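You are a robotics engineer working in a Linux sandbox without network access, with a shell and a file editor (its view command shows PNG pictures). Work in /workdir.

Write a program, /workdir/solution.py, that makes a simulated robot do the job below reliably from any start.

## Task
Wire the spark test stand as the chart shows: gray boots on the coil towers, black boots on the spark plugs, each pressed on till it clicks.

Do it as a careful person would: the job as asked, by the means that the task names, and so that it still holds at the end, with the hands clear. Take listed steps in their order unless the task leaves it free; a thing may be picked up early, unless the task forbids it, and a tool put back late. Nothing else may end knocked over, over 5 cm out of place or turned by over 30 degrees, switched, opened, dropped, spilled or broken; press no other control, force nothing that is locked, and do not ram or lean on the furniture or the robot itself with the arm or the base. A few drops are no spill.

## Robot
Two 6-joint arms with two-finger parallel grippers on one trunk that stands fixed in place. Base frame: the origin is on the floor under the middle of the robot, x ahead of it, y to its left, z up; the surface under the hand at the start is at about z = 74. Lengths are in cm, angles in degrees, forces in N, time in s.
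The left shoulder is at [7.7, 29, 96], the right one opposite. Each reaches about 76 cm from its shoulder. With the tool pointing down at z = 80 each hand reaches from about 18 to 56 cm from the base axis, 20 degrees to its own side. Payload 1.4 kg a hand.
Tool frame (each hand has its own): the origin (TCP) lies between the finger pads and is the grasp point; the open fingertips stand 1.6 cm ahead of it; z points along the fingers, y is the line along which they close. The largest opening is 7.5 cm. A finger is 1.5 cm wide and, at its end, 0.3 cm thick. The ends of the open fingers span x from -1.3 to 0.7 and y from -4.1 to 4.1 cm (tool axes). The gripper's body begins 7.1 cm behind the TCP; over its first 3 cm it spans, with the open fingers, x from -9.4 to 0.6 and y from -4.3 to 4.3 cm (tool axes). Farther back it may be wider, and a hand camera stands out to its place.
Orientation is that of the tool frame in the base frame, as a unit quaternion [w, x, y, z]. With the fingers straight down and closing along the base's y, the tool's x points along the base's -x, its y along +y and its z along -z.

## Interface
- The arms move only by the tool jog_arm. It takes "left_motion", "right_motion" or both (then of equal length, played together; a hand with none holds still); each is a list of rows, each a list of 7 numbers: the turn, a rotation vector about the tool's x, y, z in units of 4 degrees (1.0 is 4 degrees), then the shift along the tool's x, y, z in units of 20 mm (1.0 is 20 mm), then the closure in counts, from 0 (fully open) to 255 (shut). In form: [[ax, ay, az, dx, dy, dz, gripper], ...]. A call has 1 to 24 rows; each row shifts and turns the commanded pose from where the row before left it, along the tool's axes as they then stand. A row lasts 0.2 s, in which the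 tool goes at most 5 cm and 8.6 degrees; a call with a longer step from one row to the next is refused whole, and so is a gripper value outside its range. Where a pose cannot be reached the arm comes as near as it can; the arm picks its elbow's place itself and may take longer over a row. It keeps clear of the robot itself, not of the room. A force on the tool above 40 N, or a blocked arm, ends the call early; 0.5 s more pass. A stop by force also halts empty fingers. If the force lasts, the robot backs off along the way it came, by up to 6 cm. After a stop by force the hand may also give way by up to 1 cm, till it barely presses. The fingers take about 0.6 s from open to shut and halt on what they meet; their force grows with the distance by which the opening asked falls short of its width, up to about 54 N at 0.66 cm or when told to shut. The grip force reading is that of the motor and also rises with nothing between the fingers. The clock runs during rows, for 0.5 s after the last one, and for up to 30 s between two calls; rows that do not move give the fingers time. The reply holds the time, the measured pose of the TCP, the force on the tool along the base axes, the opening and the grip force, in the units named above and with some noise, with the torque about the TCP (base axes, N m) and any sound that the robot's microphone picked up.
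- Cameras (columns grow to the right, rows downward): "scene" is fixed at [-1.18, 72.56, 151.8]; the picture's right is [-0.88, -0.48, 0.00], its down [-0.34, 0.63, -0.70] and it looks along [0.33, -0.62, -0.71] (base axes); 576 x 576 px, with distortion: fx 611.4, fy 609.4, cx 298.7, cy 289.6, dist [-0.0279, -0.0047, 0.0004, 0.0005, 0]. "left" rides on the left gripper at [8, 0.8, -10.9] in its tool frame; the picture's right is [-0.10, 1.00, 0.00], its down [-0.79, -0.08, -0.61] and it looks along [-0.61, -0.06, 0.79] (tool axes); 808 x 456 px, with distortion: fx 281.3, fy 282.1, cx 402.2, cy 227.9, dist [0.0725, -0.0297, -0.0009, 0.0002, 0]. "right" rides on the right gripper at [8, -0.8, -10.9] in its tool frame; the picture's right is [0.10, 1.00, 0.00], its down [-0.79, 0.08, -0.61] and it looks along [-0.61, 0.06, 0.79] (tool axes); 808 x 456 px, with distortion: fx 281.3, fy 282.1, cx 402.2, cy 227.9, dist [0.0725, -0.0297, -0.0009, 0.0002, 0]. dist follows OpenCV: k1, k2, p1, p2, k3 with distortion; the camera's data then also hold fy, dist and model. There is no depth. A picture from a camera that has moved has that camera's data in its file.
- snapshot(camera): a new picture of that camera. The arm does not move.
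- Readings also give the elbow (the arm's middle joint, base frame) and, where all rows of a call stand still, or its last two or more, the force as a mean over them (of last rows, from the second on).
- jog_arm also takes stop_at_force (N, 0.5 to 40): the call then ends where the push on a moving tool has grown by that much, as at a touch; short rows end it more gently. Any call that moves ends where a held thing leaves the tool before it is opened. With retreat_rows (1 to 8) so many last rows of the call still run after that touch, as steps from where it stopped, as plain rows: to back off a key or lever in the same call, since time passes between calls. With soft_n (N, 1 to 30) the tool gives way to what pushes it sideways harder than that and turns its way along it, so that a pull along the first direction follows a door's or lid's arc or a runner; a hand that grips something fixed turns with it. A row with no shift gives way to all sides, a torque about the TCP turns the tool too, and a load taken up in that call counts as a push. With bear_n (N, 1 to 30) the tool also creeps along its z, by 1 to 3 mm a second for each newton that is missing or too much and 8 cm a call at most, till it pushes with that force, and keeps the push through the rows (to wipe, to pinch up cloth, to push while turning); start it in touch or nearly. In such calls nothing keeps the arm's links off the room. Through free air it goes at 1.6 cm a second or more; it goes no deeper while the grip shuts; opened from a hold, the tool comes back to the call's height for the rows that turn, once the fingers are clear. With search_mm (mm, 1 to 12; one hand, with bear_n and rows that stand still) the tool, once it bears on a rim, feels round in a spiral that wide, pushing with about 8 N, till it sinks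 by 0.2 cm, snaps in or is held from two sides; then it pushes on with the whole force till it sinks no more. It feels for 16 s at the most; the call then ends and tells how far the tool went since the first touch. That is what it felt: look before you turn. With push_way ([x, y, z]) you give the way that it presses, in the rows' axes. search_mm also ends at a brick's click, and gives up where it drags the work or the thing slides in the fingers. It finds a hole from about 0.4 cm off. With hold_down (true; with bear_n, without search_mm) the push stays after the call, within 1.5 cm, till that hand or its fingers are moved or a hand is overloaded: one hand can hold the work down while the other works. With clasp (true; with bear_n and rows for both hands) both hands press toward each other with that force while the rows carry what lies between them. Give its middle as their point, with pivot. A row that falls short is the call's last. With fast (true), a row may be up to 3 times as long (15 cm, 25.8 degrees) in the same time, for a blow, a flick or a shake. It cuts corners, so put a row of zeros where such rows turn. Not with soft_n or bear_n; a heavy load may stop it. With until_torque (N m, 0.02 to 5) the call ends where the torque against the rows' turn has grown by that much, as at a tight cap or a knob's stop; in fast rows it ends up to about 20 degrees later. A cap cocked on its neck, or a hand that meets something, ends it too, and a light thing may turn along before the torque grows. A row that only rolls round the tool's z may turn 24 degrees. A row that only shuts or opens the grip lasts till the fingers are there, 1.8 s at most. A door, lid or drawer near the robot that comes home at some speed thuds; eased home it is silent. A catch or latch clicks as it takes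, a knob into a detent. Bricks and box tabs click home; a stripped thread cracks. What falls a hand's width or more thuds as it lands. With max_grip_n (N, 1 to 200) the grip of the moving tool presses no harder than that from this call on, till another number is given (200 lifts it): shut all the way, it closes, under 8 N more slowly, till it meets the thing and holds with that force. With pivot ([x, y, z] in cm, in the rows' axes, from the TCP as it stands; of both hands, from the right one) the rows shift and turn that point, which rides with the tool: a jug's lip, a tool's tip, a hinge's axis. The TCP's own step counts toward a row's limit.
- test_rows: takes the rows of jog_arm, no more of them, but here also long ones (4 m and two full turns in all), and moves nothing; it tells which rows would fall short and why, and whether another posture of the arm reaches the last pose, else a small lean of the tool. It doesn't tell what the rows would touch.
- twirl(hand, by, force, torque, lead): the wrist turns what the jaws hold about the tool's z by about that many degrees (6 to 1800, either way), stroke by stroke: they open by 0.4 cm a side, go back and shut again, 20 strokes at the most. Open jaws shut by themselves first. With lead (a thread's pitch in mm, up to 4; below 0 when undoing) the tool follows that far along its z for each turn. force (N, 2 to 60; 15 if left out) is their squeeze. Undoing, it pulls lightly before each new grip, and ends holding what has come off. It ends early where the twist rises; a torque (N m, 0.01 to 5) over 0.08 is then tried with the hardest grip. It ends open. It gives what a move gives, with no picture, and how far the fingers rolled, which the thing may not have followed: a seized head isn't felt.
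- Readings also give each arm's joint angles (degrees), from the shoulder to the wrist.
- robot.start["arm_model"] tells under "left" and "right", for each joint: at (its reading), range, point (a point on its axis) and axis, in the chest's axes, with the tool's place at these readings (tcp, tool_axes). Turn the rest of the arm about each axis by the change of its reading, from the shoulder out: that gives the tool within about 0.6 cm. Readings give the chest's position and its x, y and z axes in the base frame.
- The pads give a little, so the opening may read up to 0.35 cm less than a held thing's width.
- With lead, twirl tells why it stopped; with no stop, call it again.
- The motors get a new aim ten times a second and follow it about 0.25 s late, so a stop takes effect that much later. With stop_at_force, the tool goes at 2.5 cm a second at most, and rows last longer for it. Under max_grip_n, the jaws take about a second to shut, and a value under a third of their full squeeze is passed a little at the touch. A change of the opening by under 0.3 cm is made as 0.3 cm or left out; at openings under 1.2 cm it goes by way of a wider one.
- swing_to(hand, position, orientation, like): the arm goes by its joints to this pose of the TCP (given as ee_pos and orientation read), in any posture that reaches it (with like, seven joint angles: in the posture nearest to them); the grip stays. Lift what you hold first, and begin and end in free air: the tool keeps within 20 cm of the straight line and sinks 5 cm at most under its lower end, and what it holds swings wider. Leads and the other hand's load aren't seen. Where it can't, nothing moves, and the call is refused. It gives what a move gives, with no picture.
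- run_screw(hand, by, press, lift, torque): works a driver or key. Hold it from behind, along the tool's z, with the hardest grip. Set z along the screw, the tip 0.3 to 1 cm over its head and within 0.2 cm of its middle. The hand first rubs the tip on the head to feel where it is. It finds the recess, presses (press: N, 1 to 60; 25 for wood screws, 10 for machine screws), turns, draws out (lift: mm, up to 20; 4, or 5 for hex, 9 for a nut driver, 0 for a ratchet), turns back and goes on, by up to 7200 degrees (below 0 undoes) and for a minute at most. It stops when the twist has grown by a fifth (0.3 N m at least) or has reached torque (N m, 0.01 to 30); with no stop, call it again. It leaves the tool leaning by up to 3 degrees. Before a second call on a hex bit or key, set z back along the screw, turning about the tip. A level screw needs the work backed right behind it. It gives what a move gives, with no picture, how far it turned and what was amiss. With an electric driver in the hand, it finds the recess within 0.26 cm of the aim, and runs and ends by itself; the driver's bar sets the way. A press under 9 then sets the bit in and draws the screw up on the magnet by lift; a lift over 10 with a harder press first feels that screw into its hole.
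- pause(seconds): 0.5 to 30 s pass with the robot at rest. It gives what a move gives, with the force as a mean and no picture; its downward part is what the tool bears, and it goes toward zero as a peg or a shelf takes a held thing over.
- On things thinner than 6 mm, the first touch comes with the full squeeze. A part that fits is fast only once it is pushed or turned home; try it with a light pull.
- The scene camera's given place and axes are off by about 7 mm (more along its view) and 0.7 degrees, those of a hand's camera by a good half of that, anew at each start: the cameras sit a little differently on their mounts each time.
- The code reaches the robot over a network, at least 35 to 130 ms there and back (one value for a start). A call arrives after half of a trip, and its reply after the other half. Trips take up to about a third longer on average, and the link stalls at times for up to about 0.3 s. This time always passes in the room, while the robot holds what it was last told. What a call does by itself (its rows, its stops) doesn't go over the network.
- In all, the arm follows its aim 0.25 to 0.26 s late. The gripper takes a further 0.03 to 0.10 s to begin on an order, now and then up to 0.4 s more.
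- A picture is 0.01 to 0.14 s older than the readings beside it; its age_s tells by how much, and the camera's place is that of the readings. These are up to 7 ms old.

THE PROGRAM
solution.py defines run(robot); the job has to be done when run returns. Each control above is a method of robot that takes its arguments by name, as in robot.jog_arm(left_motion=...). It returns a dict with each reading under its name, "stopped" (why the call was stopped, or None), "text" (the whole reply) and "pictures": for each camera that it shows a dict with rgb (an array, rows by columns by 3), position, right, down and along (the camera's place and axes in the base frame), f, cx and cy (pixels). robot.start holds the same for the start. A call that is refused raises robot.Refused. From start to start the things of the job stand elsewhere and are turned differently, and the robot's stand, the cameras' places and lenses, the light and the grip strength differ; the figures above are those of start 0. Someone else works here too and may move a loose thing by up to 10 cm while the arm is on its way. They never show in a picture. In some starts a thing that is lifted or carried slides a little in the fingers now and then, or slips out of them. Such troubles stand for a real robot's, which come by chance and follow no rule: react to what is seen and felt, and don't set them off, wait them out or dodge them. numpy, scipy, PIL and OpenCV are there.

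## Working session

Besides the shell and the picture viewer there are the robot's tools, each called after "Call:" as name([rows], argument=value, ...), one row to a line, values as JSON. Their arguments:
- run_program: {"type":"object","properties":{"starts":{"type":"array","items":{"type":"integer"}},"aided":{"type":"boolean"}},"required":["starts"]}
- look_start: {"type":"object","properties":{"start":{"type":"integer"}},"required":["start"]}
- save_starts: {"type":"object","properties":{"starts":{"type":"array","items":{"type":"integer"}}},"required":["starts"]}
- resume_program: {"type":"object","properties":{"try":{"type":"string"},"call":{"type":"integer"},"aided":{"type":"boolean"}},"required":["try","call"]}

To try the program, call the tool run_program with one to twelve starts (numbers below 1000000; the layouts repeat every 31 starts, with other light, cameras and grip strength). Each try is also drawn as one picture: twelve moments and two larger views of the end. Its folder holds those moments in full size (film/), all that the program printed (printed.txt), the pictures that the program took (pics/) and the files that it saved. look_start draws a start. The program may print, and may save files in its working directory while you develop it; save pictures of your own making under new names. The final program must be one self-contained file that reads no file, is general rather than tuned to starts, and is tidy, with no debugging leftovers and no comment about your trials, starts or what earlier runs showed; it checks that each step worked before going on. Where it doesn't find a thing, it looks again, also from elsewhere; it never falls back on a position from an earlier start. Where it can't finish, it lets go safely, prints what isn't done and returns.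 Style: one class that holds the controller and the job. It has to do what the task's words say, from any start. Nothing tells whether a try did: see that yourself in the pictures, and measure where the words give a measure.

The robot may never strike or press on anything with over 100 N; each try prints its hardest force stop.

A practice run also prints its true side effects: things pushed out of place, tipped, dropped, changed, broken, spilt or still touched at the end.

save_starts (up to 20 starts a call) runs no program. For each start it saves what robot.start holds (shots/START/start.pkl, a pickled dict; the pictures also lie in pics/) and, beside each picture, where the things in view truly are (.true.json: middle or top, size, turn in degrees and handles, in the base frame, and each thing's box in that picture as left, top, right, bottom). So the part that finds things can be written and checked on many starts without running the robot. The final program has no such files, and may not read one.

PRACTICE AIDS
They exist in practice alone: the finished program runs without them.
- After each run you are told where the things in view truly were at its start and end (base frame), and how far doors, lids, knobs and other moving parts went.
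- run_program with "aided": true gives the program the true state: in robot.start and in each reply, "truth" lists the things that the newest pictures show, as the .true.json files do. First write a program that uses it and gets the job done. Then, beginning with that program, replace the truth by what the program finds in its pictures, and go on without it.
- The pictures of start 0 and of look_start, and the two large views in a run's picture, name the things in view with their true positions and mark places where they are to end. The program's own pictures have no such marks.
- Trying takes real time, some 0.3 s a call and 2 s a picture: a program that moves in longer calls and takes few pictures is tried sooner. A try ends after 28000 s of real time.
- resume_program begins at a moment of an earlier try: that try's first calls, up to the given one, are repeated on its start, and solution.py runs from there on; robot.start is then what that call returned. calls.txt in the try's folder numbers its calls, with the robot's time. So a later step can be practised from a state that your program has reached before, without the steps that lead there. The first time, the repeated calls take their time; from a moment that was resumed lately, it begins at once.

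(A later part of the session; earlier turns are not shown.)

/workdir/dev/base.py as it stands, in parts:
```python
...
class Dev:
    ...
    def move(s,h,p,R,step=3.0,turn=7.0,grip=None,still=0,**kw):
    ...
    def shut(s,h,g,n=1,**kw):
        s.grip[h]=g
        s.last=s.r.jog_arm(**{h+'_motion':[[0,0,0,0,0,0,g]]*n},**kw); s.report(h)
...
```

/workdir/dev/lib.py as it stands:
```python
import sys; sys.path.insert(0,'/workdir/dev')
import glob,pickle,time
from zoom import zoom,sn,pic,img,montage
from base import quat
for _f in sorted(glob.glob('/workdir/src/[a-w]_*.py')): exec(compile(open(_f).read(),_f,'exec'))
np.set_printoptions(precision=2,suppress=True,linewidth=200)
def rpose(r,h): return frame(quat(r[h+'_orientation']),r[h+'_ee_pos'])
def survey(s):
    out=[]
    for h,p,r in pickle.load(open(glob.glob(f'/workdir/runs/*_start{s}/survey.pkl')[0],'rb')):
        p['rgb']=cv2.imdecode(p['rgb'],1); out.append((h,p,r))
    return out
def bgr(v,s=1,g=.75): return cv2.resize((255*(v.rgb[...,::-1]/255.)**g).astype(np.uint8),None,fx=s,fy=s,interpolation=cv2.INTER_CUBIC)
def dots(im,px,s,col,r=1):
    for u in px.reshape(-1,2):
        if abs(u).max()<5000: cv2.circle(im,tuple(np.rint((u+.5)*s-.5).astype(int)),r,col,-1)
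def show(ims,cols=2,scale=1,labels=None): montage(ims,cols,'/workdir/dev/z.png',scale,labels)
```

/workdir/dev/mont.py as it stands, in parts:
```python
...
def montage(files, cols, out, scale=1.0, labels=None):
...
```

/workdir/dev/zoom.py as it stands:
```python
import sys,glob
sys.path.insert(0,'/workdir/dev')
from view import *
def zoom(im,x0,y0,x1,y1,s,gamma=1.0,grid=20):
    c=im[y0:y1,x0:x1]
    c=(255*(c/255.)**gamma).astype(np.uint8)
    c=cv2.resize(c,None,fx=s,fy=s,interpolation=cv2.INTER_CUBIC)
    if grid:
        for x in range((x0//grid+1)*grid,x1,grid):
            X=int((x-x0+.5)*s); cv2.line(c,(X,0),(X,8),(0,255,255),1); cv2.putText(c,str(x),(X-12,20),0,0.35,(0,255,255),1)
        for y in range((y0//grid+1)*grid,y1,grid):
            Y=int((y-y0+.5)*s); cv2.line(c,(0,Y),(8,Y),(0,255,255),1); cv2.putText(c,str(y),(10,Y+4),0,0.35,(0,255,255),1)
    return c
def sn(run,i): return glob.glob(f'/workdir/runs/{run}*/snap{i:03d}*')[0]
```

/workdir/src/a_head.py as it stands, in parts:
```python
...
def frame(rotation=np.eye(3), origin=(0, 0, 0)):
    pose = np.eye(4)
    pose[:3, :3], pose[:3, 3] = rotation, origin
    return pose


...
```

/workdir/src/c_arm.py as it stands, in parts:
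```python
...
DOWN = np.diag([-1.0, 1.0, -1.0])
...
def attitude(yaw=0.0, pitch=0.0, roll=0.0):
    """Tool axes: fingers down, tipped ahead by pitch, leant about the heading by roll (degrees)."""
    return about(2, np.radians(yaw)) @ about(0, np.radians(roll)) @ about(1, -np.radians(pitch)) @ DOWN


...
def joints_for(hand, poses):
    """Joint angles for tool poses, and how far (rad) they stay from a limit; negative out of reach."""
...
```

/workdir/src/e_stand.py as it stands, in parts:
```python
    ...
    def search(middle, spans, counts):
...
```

```bash
cd /workdir; cut -c1-620 runs/012_start3/log.txt
```

```text
0 78.7 (0, 0) ik ok rows [24] left hand would fall short: row 21, 22, 23, 24 (row 21: the arm would meet the robot's body; short by 1.1 cm and 0.0 degrees; no clear posture reaches the last pose from here)
0 78.7 (0, 15) ik ok rows [24] left hand would fall short: row 19, 20, 21, 22, 23, 24 (row 19: the arm would meet the robot's body; short by 0.9 cm and 0.0 degrees; no clear posture reaches the last pose from here)
0 78.7 (0, 30) ik ok rows [24] left hand would fall short: row 6, 7, 8, 9, 10, 11, 12, 13, 14, 15, 16, 17, 18, 19, 20, 21, 22, 23, 24 (row 6: the arm would meet the robot's body; short by 0.4 cm and 0.0 degrees; no clear posture reaches the last pose from here)
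0 78.7 (0, 45) ik ok rows [24] left hand would fall short: row 5, 6, 7, 8, 9, 10, 11, 12, 13, 14, 15, 16, 17, 18, 19, 20, 21, 22, 23, 24 (row 5: the arm would meet the robot's body; short by 0.4 cm and 0.0 degrees; no clear posture reaches the last pose from here)
0 78.7 (0, 60) ik ok rows [24] left hand would fall short: row 7, 8, 9, 10, 11, 12, 13, 14, 15, 16, 17, 18, 19, 20, 21, 22, 23, 24 (row 7: the arm would meet the robot's body; short by 0.8 cm and 0.0 degrees; no clear posture reaches the last pose from here)
-10 78.7 (0, 30) ik ok rows [24] left hand would fall short: row 6, 7, 8, 9, 10, 11, 12, 13, 14, 15, 16, 17, 18, 19, 20, 21, 22, 23, 24 (row 6: the arm would meet the robot's body; short by 0.5 cm and 0.0 degrees; no clear posture reaches the last pose from here)
-10 85.3 (0, 10) ik ok rows [24] left hand would fall short: row 21, 22, 23, 24 (row 21: the arm would meet the robot's body; short by 1.0 cm and 0.0 degrees; no clear posture reaches the last pose from here)
-10 85.3 (0, 30) ik ok rows [24] left hand would fall short: row 20, 21, 22, 23, 24 (row 20: the arm would meet the robot's body; short by 0.5 cm and 0.0 degrees; no clear posture reaches the last pose from here)
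-10 75.9 (0, 30) ik ok rows [24] left hand would fall short: row 6, 7, 8, 9, 10, 11, 12, 13, 14, 15, 16, 17, 18, 19, 20, 21, 22, 23, 24 (row 6: the arm would meet the robot's body; short by 0.5 cm and 0.0 degrees; no clear posture reaches the last pose from here)
5 75.9 (-90, 30) ik ok rows [24] left hand would fall short: row 15, 16, 17, 18, 19, 20, 21, 22, 23, 24 (row 15: the arm would meet the robot's body; short by 0.8 cm and 0.0 degrees; no clear posture reaches the last pose from here)
-15 78.7 (180, 0) ik ok rows [24] left hand would fall short: row 1, 5, 6, 7, 8, 9, 10, 11, 12, 13, 14, 15, 16, 17, 18, 19, 20, 21, 22, 23, 24 (row 1: joint 6 at its end (1 is at the shoulder); short by 0.4 cm and 2.0 degrees; no clear posture reaches the last pose from here)
5 78.7 (0, 30, -35) ik ok rows [24] left hand would fall short: row 6, 7, 8, 9, 10, 11, 12, 13, 14, 15, 16, 17, 18, 19, 20, 21, 22, 23, 24 (row 6: the arm would meet the robot's body; short by 0.4 cm and 0.0 degrees; no clear posture reaches the last pose from here)
```

```bash
cd /workdir; cat > dev/e9.py <<'E'
import re
def run(robot):
    d=Dev(robot); h='left'; log=open('log.txt','w')
    d.shut(h,190); d.shut('right',0)
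    d.move('right',[30,-50,101],DOWN)
    for name,y,a in [('front',-8,(-180,0)),('side',5,(-90,0)),('back',5,(0,0))]:
      for z in [88,87.5,87,86.5,86,85,84,83,82,81,80,79,78,77,76,74,72,70]:
        c=d.cmd[h]; R=attitude(*a)
        rows=d.rows(h,[31,y,95],attitude(a[0]/2),step=99,turn=999)+d.rows(h,[29,y,z],R,step=99,turn=999)
        xs=[29,29]+[28-.65*k for k in range(22)]
        for x in xs[2:]: rows+=d.rows(h,[x,y,z],R)
        d.cmd[h]=c
        t=robot.test_rows(left_motion=rows)['text']
        m=re.search(r'\(row (\d+): (.*?); short by ([\d.]+) cm and ([\d.]+)',t)
        print(name,z,(round(xs[int(m[1])-1]+float(m[3])-16.2,2),m[1],m[2][-12:],m[3],m[4]) if m else t,file=log)
E
cat src/a_head.py src/c_arm.py dev/base.py dev/e9.py > solution.py
```

```text
(no output)
```

Call:
run_program(starts=[3])

```text
start 3: the program ran to its end; ended at 9 s after 57 calls; force stops 0; side effects: none; picture: runs/013_start3/film.png
truly, at the start (base frame, cm): red ignition lead middle [22.9, 21.6, 74.5]; gray boot middle [18.2, 12.7, 75.0], turned 11.0 degrees; black boot middle [22.3, 11.0, 74.9], turned 163.0 degrees; red ignition lead middle [32.1, -48.2, 74.5]; gray boot middle [24.2, -42.1, 75.0], turned 44.0 degrees; black boot middle [27.5, -38.5, 74.9], turned 55.0 degrees; red ignition lead middle [26.6, 12.2, 74.5]; gray boot middle [24.8, 2.1, 75.1], turned 51.0 degrees; black boot middle [29.3, 2.2, 74.9], turned 136.0 degrees; red ignition lead middle [41.6, -43.1, 74.9]; gray boot middle [36.2, -35.1, 75.0], turned -140.0 degrees; black boot middle [37.8, -33.6, 74.9], turned -144.0 degrees; red ignition lead middle [54.5, 17.3, 74.5]; gray boot middle [49.8, 8.4, 75.0], turned 46.0 degrees; black boot middle [53.9, 6.7, 74.9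], turned -10.0 degrees; red ignition lead middle [51.3, -39.2, 74.5]
truly, at the end (base frame, cm): red ignition lead middle [22.9, 21.6, 74.5]; gray boot middle [18.2, 12.7, 75.0], turned 11.0 degrees; black boot middle [22.3, 11.0, 74.9], turned 163.0 degrees; red ignition lead middle [32.1, -48.2, 74.5]; gray boot middle [24.2, -42.1, 75.0], turned 44.0 degrees; black boot middle [27.5, -38.5, 74.9], turned 55.0 degrees; red ignition lead middle [26.6, 12.2, 74.5]; gray boot middle [24.8, 2.1, 75.1], turned 51.0 degrees; black boot middle [29.3, 2.2, 74.9], turned 136.0 degrees; red ignition lead middle [41.6, -43.1, 74.9]; gray boot middle [36.2, -35.1, 75.0], turned -140.0 degrees; black boot middle [37.8, -33.6, 74.9], turned -144.0 degrees; red ignition lead middle [54.5, 17.3, 74.5]; gray boot middle [49.8, 8.4, 75.0], turned 46.0 degrees; black boot middle [53.9, 6.7, 74.9], turned -10.0 degrees; red ignition lead middle [51.3, -39.2, 74.5]
t=1.0 left at [ 30.92  29.85 101.02] err [ 0.01 -0.03  0.  ] rot [ 0.  -0.  -0.1] F [-0.8, -1.0, 0.0] gap 1.95 0.2 q [0.1, 4.5, 0.0, 92.9, 82.1, 89.7, -0.1] None []
t=1.8 right at [ 29.04 -26.8  101.02] err [ 0.01 -0.01  0.  ] rot [0. 0. 0.] F [0.1, -0.4, 0.7] gap 7.5 0.1 q [6.5, 1.1, 0.0, 96.6, 82.2, 89.8, 6.5] None []
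t=4.0 right at [ 29.92 -50.21 101.21] err [-0.08 -0.21  0.21] rot [-0.3  0.  -0.1] F [-6.2, 4.7, -4.0] gap 7.5 0.1 q [-35.4, 17.3, 0.0, 77.2, 85.3, 90.2, -35.3] None []
```

```bash
cd /workdir; cut -c1-200 runs/013_start3/log.txt
```

```text
front 88 (17.3, '1', 'he shoulder)', '4.5', '10.0')
front 87.5 (17.3, '1', 'he shoulder)', '4.5', '10.0')
front 87 (17.3, '1', 'he shoulder)', '4.5', '10.0')
front 86.5 (17.3, '1', 'he shoulder)', '4.5', '10.0')
front 86 (17.3, '1', 'he shoulder)', '4.5', '10.0')
front 85 (17.3, '1', 'he shoulder)', '4.5', '10.0')
front 84 (17.3, '1', 'he shoulder)', '4.5', '10.0')
front 83 (17.3, '1', 'he shoulder)', '4.5', '10.0')
front 82 (17.3, '1', 'he shoulder)', '4.5', '10.0')
front 81 (17.3, '1', 'he shoulder)', '4.5', '10.0')
front 80 (17.3, '1', 'he shoulder)', '4.5', '10.0')
front 79 (17.3, '1', 'he shoulder)', '4.5', '10.0')
front 78 (17.3, '1', 'he shoulder)', '4.5', '10.0')
front 77 (17.3, '1', 'he shoulder)', '4.5', '10.0')
front 76 (17.3, '1', 'he shoulder)', '4.5', '10.0')
front 74 (17.3, '1', 'he shoulder)', '4.5', '10.0')
front 72 (17.3, '1', 'he shoulder)', '4.5', '10.0')
front 70 (17.3, '1', 'he shoulder)', '4.5', '10.0')
side 88 every row is in reach
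side 87.5 (1.25, '20', "robot's body", '0.5', '0.0')
side 87 (1.55, '20', "robot's body", '0.8', '0.0')
side 86.5 (1.65, '20', "robot's body", '0.9', '0.0')
side 86 (1.65, '20', "robot's body", '0.9', '0.0')
side 85 (1.8, '19', "robot's body", '0.4', '0.0')
side 84 (2.1, '19', "robot's body", '0.7', '0.0')
side 83 (2.55, '18', "robot's body", '0.5', '0.0')
side 82 (2.95, '18', "robot's body", '0.9', '0.0')
side 81 (3.3, '17', "robot's body", '0.6', '0.0')
side 80 (3.75, '16', "robot's body", '0.4', '0.0')
side 79 (3.75, '16', "robot's body", '0.4', '0.0')
side 78 (4.5, '15', "robot's body", '0.5', '0.0')
side 77 (4.5, '15', "robot's body", '0.5', '0.0')
side 76 (4.5, '15', "robot's body", '0.5', '0.0')
side 74 (4.5, '15', "robot's body", '0.5', '0.0')
side 72 (4.5, '15', "robot's body", '0.5', '0.0')
side 70 (3.05, '18', "robot's body", '1.0', '0.0')
back 88 every row is in reach
back 87.5 (0.4, '21', "robot's body", '0.3', '0.0')
back 87 (0.8, '21', "robot's body", '0.7', '0.0')
back 86.5 (0.8, '21', "robot's body", '0.7', '0.0')
back 86 (0.8, '21', "robot's body", '0.7', '0.0')
back 85 (0.9, '21', "robot's body", '0.8', '0.0')
back 84 (0.9, '21', "robot's body", '0.8', '0.0')
back 83 (0.9, '21', "robot's body", '0.8', '0.0')
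back 82 (0.9, '21', "robot's body", '0.8', '0.0')
back 81 (0.9, '21', "robot's body", '0.8', '0.0')
back 80 (0.8, '21', "robot's body", '0.7', '0.0')
back 79 (0.8, '21', "robot's body", '0.7', '0.0')
back 78 (0.8, '21', "robot's body", '0.7', '0.0')
back 77 (0.8, '21', "robot's body", '0.7', '0.0')
back 76 (0.8, '21', "robot's body", '0.7', '0.0')
back 74 (9.9, '7', "robot's body", '0.7', '0.0')
back 72 (10.45, '6', "robot's body", '0.6', '0.0')
back 70 (10.35, '6', "robot's body", '0.5', '0.0')
```

```bash
cd /workdir; cat > dev/e9.py <<'E'
import re
def run(robot):
    d=Dev(robot); h='left'; log=open('log.txt','w')
    d.shut(h,190)
    d.move('right',[30,-50,101],DOWN)
    c=d.cmd[h]
    for p,a in [([31,-8,95],-90),([31,-8,95],-60),([31,5,95],-90),([28,-8,95],-150),([28,-8,95],150)]:
        print(p,a,np.degrees(joints_for(h,frame(attitude(a),p))[0]).round(),robot.test_rows(left_motion=d.rows(h,p,attitude(a),step=99,turn=999))['text'],file=log); d.cmd[h]=c
    d.move(h,[30,-10,96],attitude(-100))
    d.move(h,[29,-14,96],attitude(-180))
    for name,y,a in [('front',-14,(-180,0))]:
      for z in [88,87.5,87,86.5,86,85,84,83,82,81,80,79,78,77,76,74]:
        c=d.cmd[h]; R=attitude(*a)
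        rows=d.rows(h,[29,y,z],R,step=99,turn=999)
        xs=[29]+[28-.55*k for k in range(23)]
        for x in xs[1:]: rows+=d.rows(h,[x,y,z],R)
        d.cmd[h]=c
        t=robot.test_rows(left_motion=rows)['text']
        m=re.search(r'\(row (\d+): (.*?); short by ([\d.]+) cm and ([\d.]+)',t)
        print(name,z,(round(xs[int(m[1])-1]+float(m[3])-16.2,2),m[1],m[2],m[3],m[4]) if m else t,file=log)
E
cat src/a_head.py src/c_arm.py dev/base.py dev/e9.py > solution.py
```

```text
(no output)
```

Call:
run_program(starts=[3])

```text
start 3: the program ran to its end; ended at 10 s after 25 calls; force stops 0; side effects: none; picture: runs/014_start3/film.png
truly, at the start (base frame, cm): red ignition lead middle [22.9, 21.6, 74.5]; gray boot middle [18.2, 12.7, 75.0], turned 11.0 degrees; black boot middle [22.3, 11.0, 74.9], turned 163.0 degrees; red ignition lead middle [32.1, -48.2, 74.5]; gray boot middle [24.2, -42.1, 75.0], turned 44.0 degrees; black boot middle [27.5, -38.5, 74.9], turned 55.0 degrees; red ignition lead middle [26.6, 12.2, 74.5]; gray boot middle [24.8, 2.1, 75.1], turned 51.0 degrees; black boot middle [29.3, 2.2, 74.9], turned 136.0 degrees; red ignition lead middle [41.6, -43.1, 74.9]; gray boot middle [36.2, -35.1, 75.0], turned -140.0 degrees; black boot middle [37.8, -33.6, 74.9], turned -144.0 degrees; red ignition lead middle [54.5, 17.3, 74.5]; gray boot middle [49.8, 8.4, 75.0], turned 46.0 degrees; black boot middle [53.9, 6.7, 74.9], turned -10.0 degrees; red ignition lead middle [51.3, -39.2, 74.5]
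truly, at the end (base frame, cm): red ignition lead middle [22.9, 21.6, 74.5]; gray boot middle [18.2, 12.7, 75.0], turned 11.0 degrees; black boot middle [22.3, 11.0, 74.9], turned 163.0 degrees; red ignition lead middle [32.1, -48.2, 74.5]; gray boot middle [24.2, -42.1, 75.0], turned 44.0 degrees; black boot middle [27.5, -38.5, 74.9], turned 55.0 degrees; red ignition lead middle [26.6, 12.2, 74.5]; gray boot middle [24.8, 2.1, 75.1], turned 51.0 degrees; black boot middle [29.3, 2.2, 74.9], turned 136.0 degrees; red ignition lead middle [41.6, -43.1, 74.9]; gray boot middle [36.2, -35.1, 75.0], turned -140.0 degrees; black boot middle [37.8, -33.6, 74.9], turned -144.0 degrees; red ignition lead middle [54.5, 17.3, 74.5]; gray boot middle [49.8, 8.4, 75.0], turned 46.0 degrees; black boot middle [53.9, 6.7, 74.9], turned -10.0 degrees; red ignition lead middle [51.3, -39.2, 74.5]
t=1.0 left at [ 30.92  29.85 101.02] err [ 0.01 -0.03  0.  ] rot [ 0.  -0.  -0.1] F [-0.8, -1.0, 0.0] gap 1.95 0.2 q [0.1, 4.5, 0.0, 92.9, 82.1, 89.7, -0.1] None []
t=3.2 right at [ 29.9  -50.11 101.21] err [-0.1  -0.11  0.21] rot [-0.3  0.  -0.1] F [1.1, -0.1, 0.6] gap 7.5 0.1 q [-35.3, 17.1, 0.0, 77.6, 85.2, 90.2, -35.2] None []
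t=6.9 left at [30.52 -3.23 96.66] err [0.52 6.77 0.66] rot [-1.6 -0.8 18. ] F [-4.1, 5.4, -2.8] gap 1.95 0.1 q [56.3, 42.3, 0.0, 49.3, 86.5, 90.0, -25.7] None ['left hand out of reach, approached as far as the arm can: row 13 (row 13: joint 4 at its end (1 is at the shoulder); short by 2.0 cm and 4.0 degrees)']
t=8.1 left at [30.16 -4.37 96.43] err [1.16 9.63 0.43] rot [-1.9  0.4 84.8] F [3.4, -3.8, -0.1] gap 1.95 0.0 q [58.5, 43.1, 0.0, 48.6, 86.5, 89.9, -36.7] None ['left hand out of reach, approached as far as the arm can: row 3 (row 3: joint 4 at its end (1 is at the shoulder); short by 0.8 cm and 7.0 degrees)']
```

```bash
cd /workdir; cut -c1-300 runs/014_start3/log.txt
```

```text
[31, -8, 95] -90 [ 59.  64.  14. 102.  90. -31.] left hand would fall short: row 1 (row 1: joint 4 at its end (1 is at the shoulder); short by 4.5 cm and 10.0 degrees; no clear posture reaches the last pose from here; it does with the tool turned by [0.0, -15.0, 0.0] degrees about the base axes)
[31, -8, 95] -60 [ 57.  64.  14. 102.  90.  -3.] left hand would fall short: row 1 (row 1: joint 4 at its end (1 is at the shoulder); short by 5.1 cm and 7.0 degrees; no clear posture reaches the last pose from here; it does with the tool turned by [-4.0, -14.0, 0.0] degrees about the base axes)
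[31, 5, 95] -90 [ 50.  26.  80.  74.  90. -40.] every row is in reach
[28, -8, 95] -150 [ 66.  40.  57.  83.  90. -84.] every row is in reach
[28, -8, 95] 150 [  63.   29.   74.   76.   90. -147.] left hand would fall short: row 1 (row 1: joint 6 at its end (1 is at the shoulder); short by 17.2 cm and 67.0 degrees; no clear posture reaches the last pose from here)
front 88 every row is in reach
front 87.5 (1.05, '23', "the arm would meet the robot's body", '0.8', '0.0')
front 87 (1.4, '22', "the arm would meet the robot's body", '0.6', '0.0')
front 86.5 (1.95, '21', "the arm would meet the robot's body", '0.6', '0.0')
front 86 (2.4, '20', "the arm would meet the robot's body", '0.5', '0.0')
front 85 (3.25, '19', "the arm would meet the robot's body", '0.8', '0.0')
front 84 (4.15, '17', "the arm would meet the robot's body", '0.6', '0.0')
front 83 (5.05, '15', "the arm would meet the robot's body", '0.4', '0.0')
front 82 (6.35, '13', "the arm would meet the robot's body", '0.6', '0.0')
front 81 (8.45, '9', "the arm would meet the robot's body", '0.5', '0.0')
front 80 (10.0, '6', "the arm would meet the robot's body", '0.4', '0.0')
front 79 (10.2, '6', "the arm would meet the robot's body", '0.6', '0.0')
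front 78 (10.2, '6', "the arm would meet the robot's body", '0.6', '0.0')
front 77 (10.2, '6', "the arm would meet the robot's body", '0.6', '0.0')
front 76 (10.2, '6', "the arm would meet the robot's body", '0.6', '0.0')
front 74 (10.2, '6', "the arm would meet the robot's body", '0.6', '0.0')
```

```bash
cd /workdir/dev; cat > t13.py <<'E'
from lib import *
L=[('005',0),('005',1),('005',3),('005',12),('008',0),('008',4),('009',1),('009',2),('009',4),('009',10),('010',0),('010',4)]
montage([zoom(img(sn(r,i)),320,120,490,290,2.3,.7,0) for r,i in L],4,'/workdir/dev/z.png',1,[f'{r} {i}' for r,i in L])
E
python t13.py
```

```text
(no output)
```

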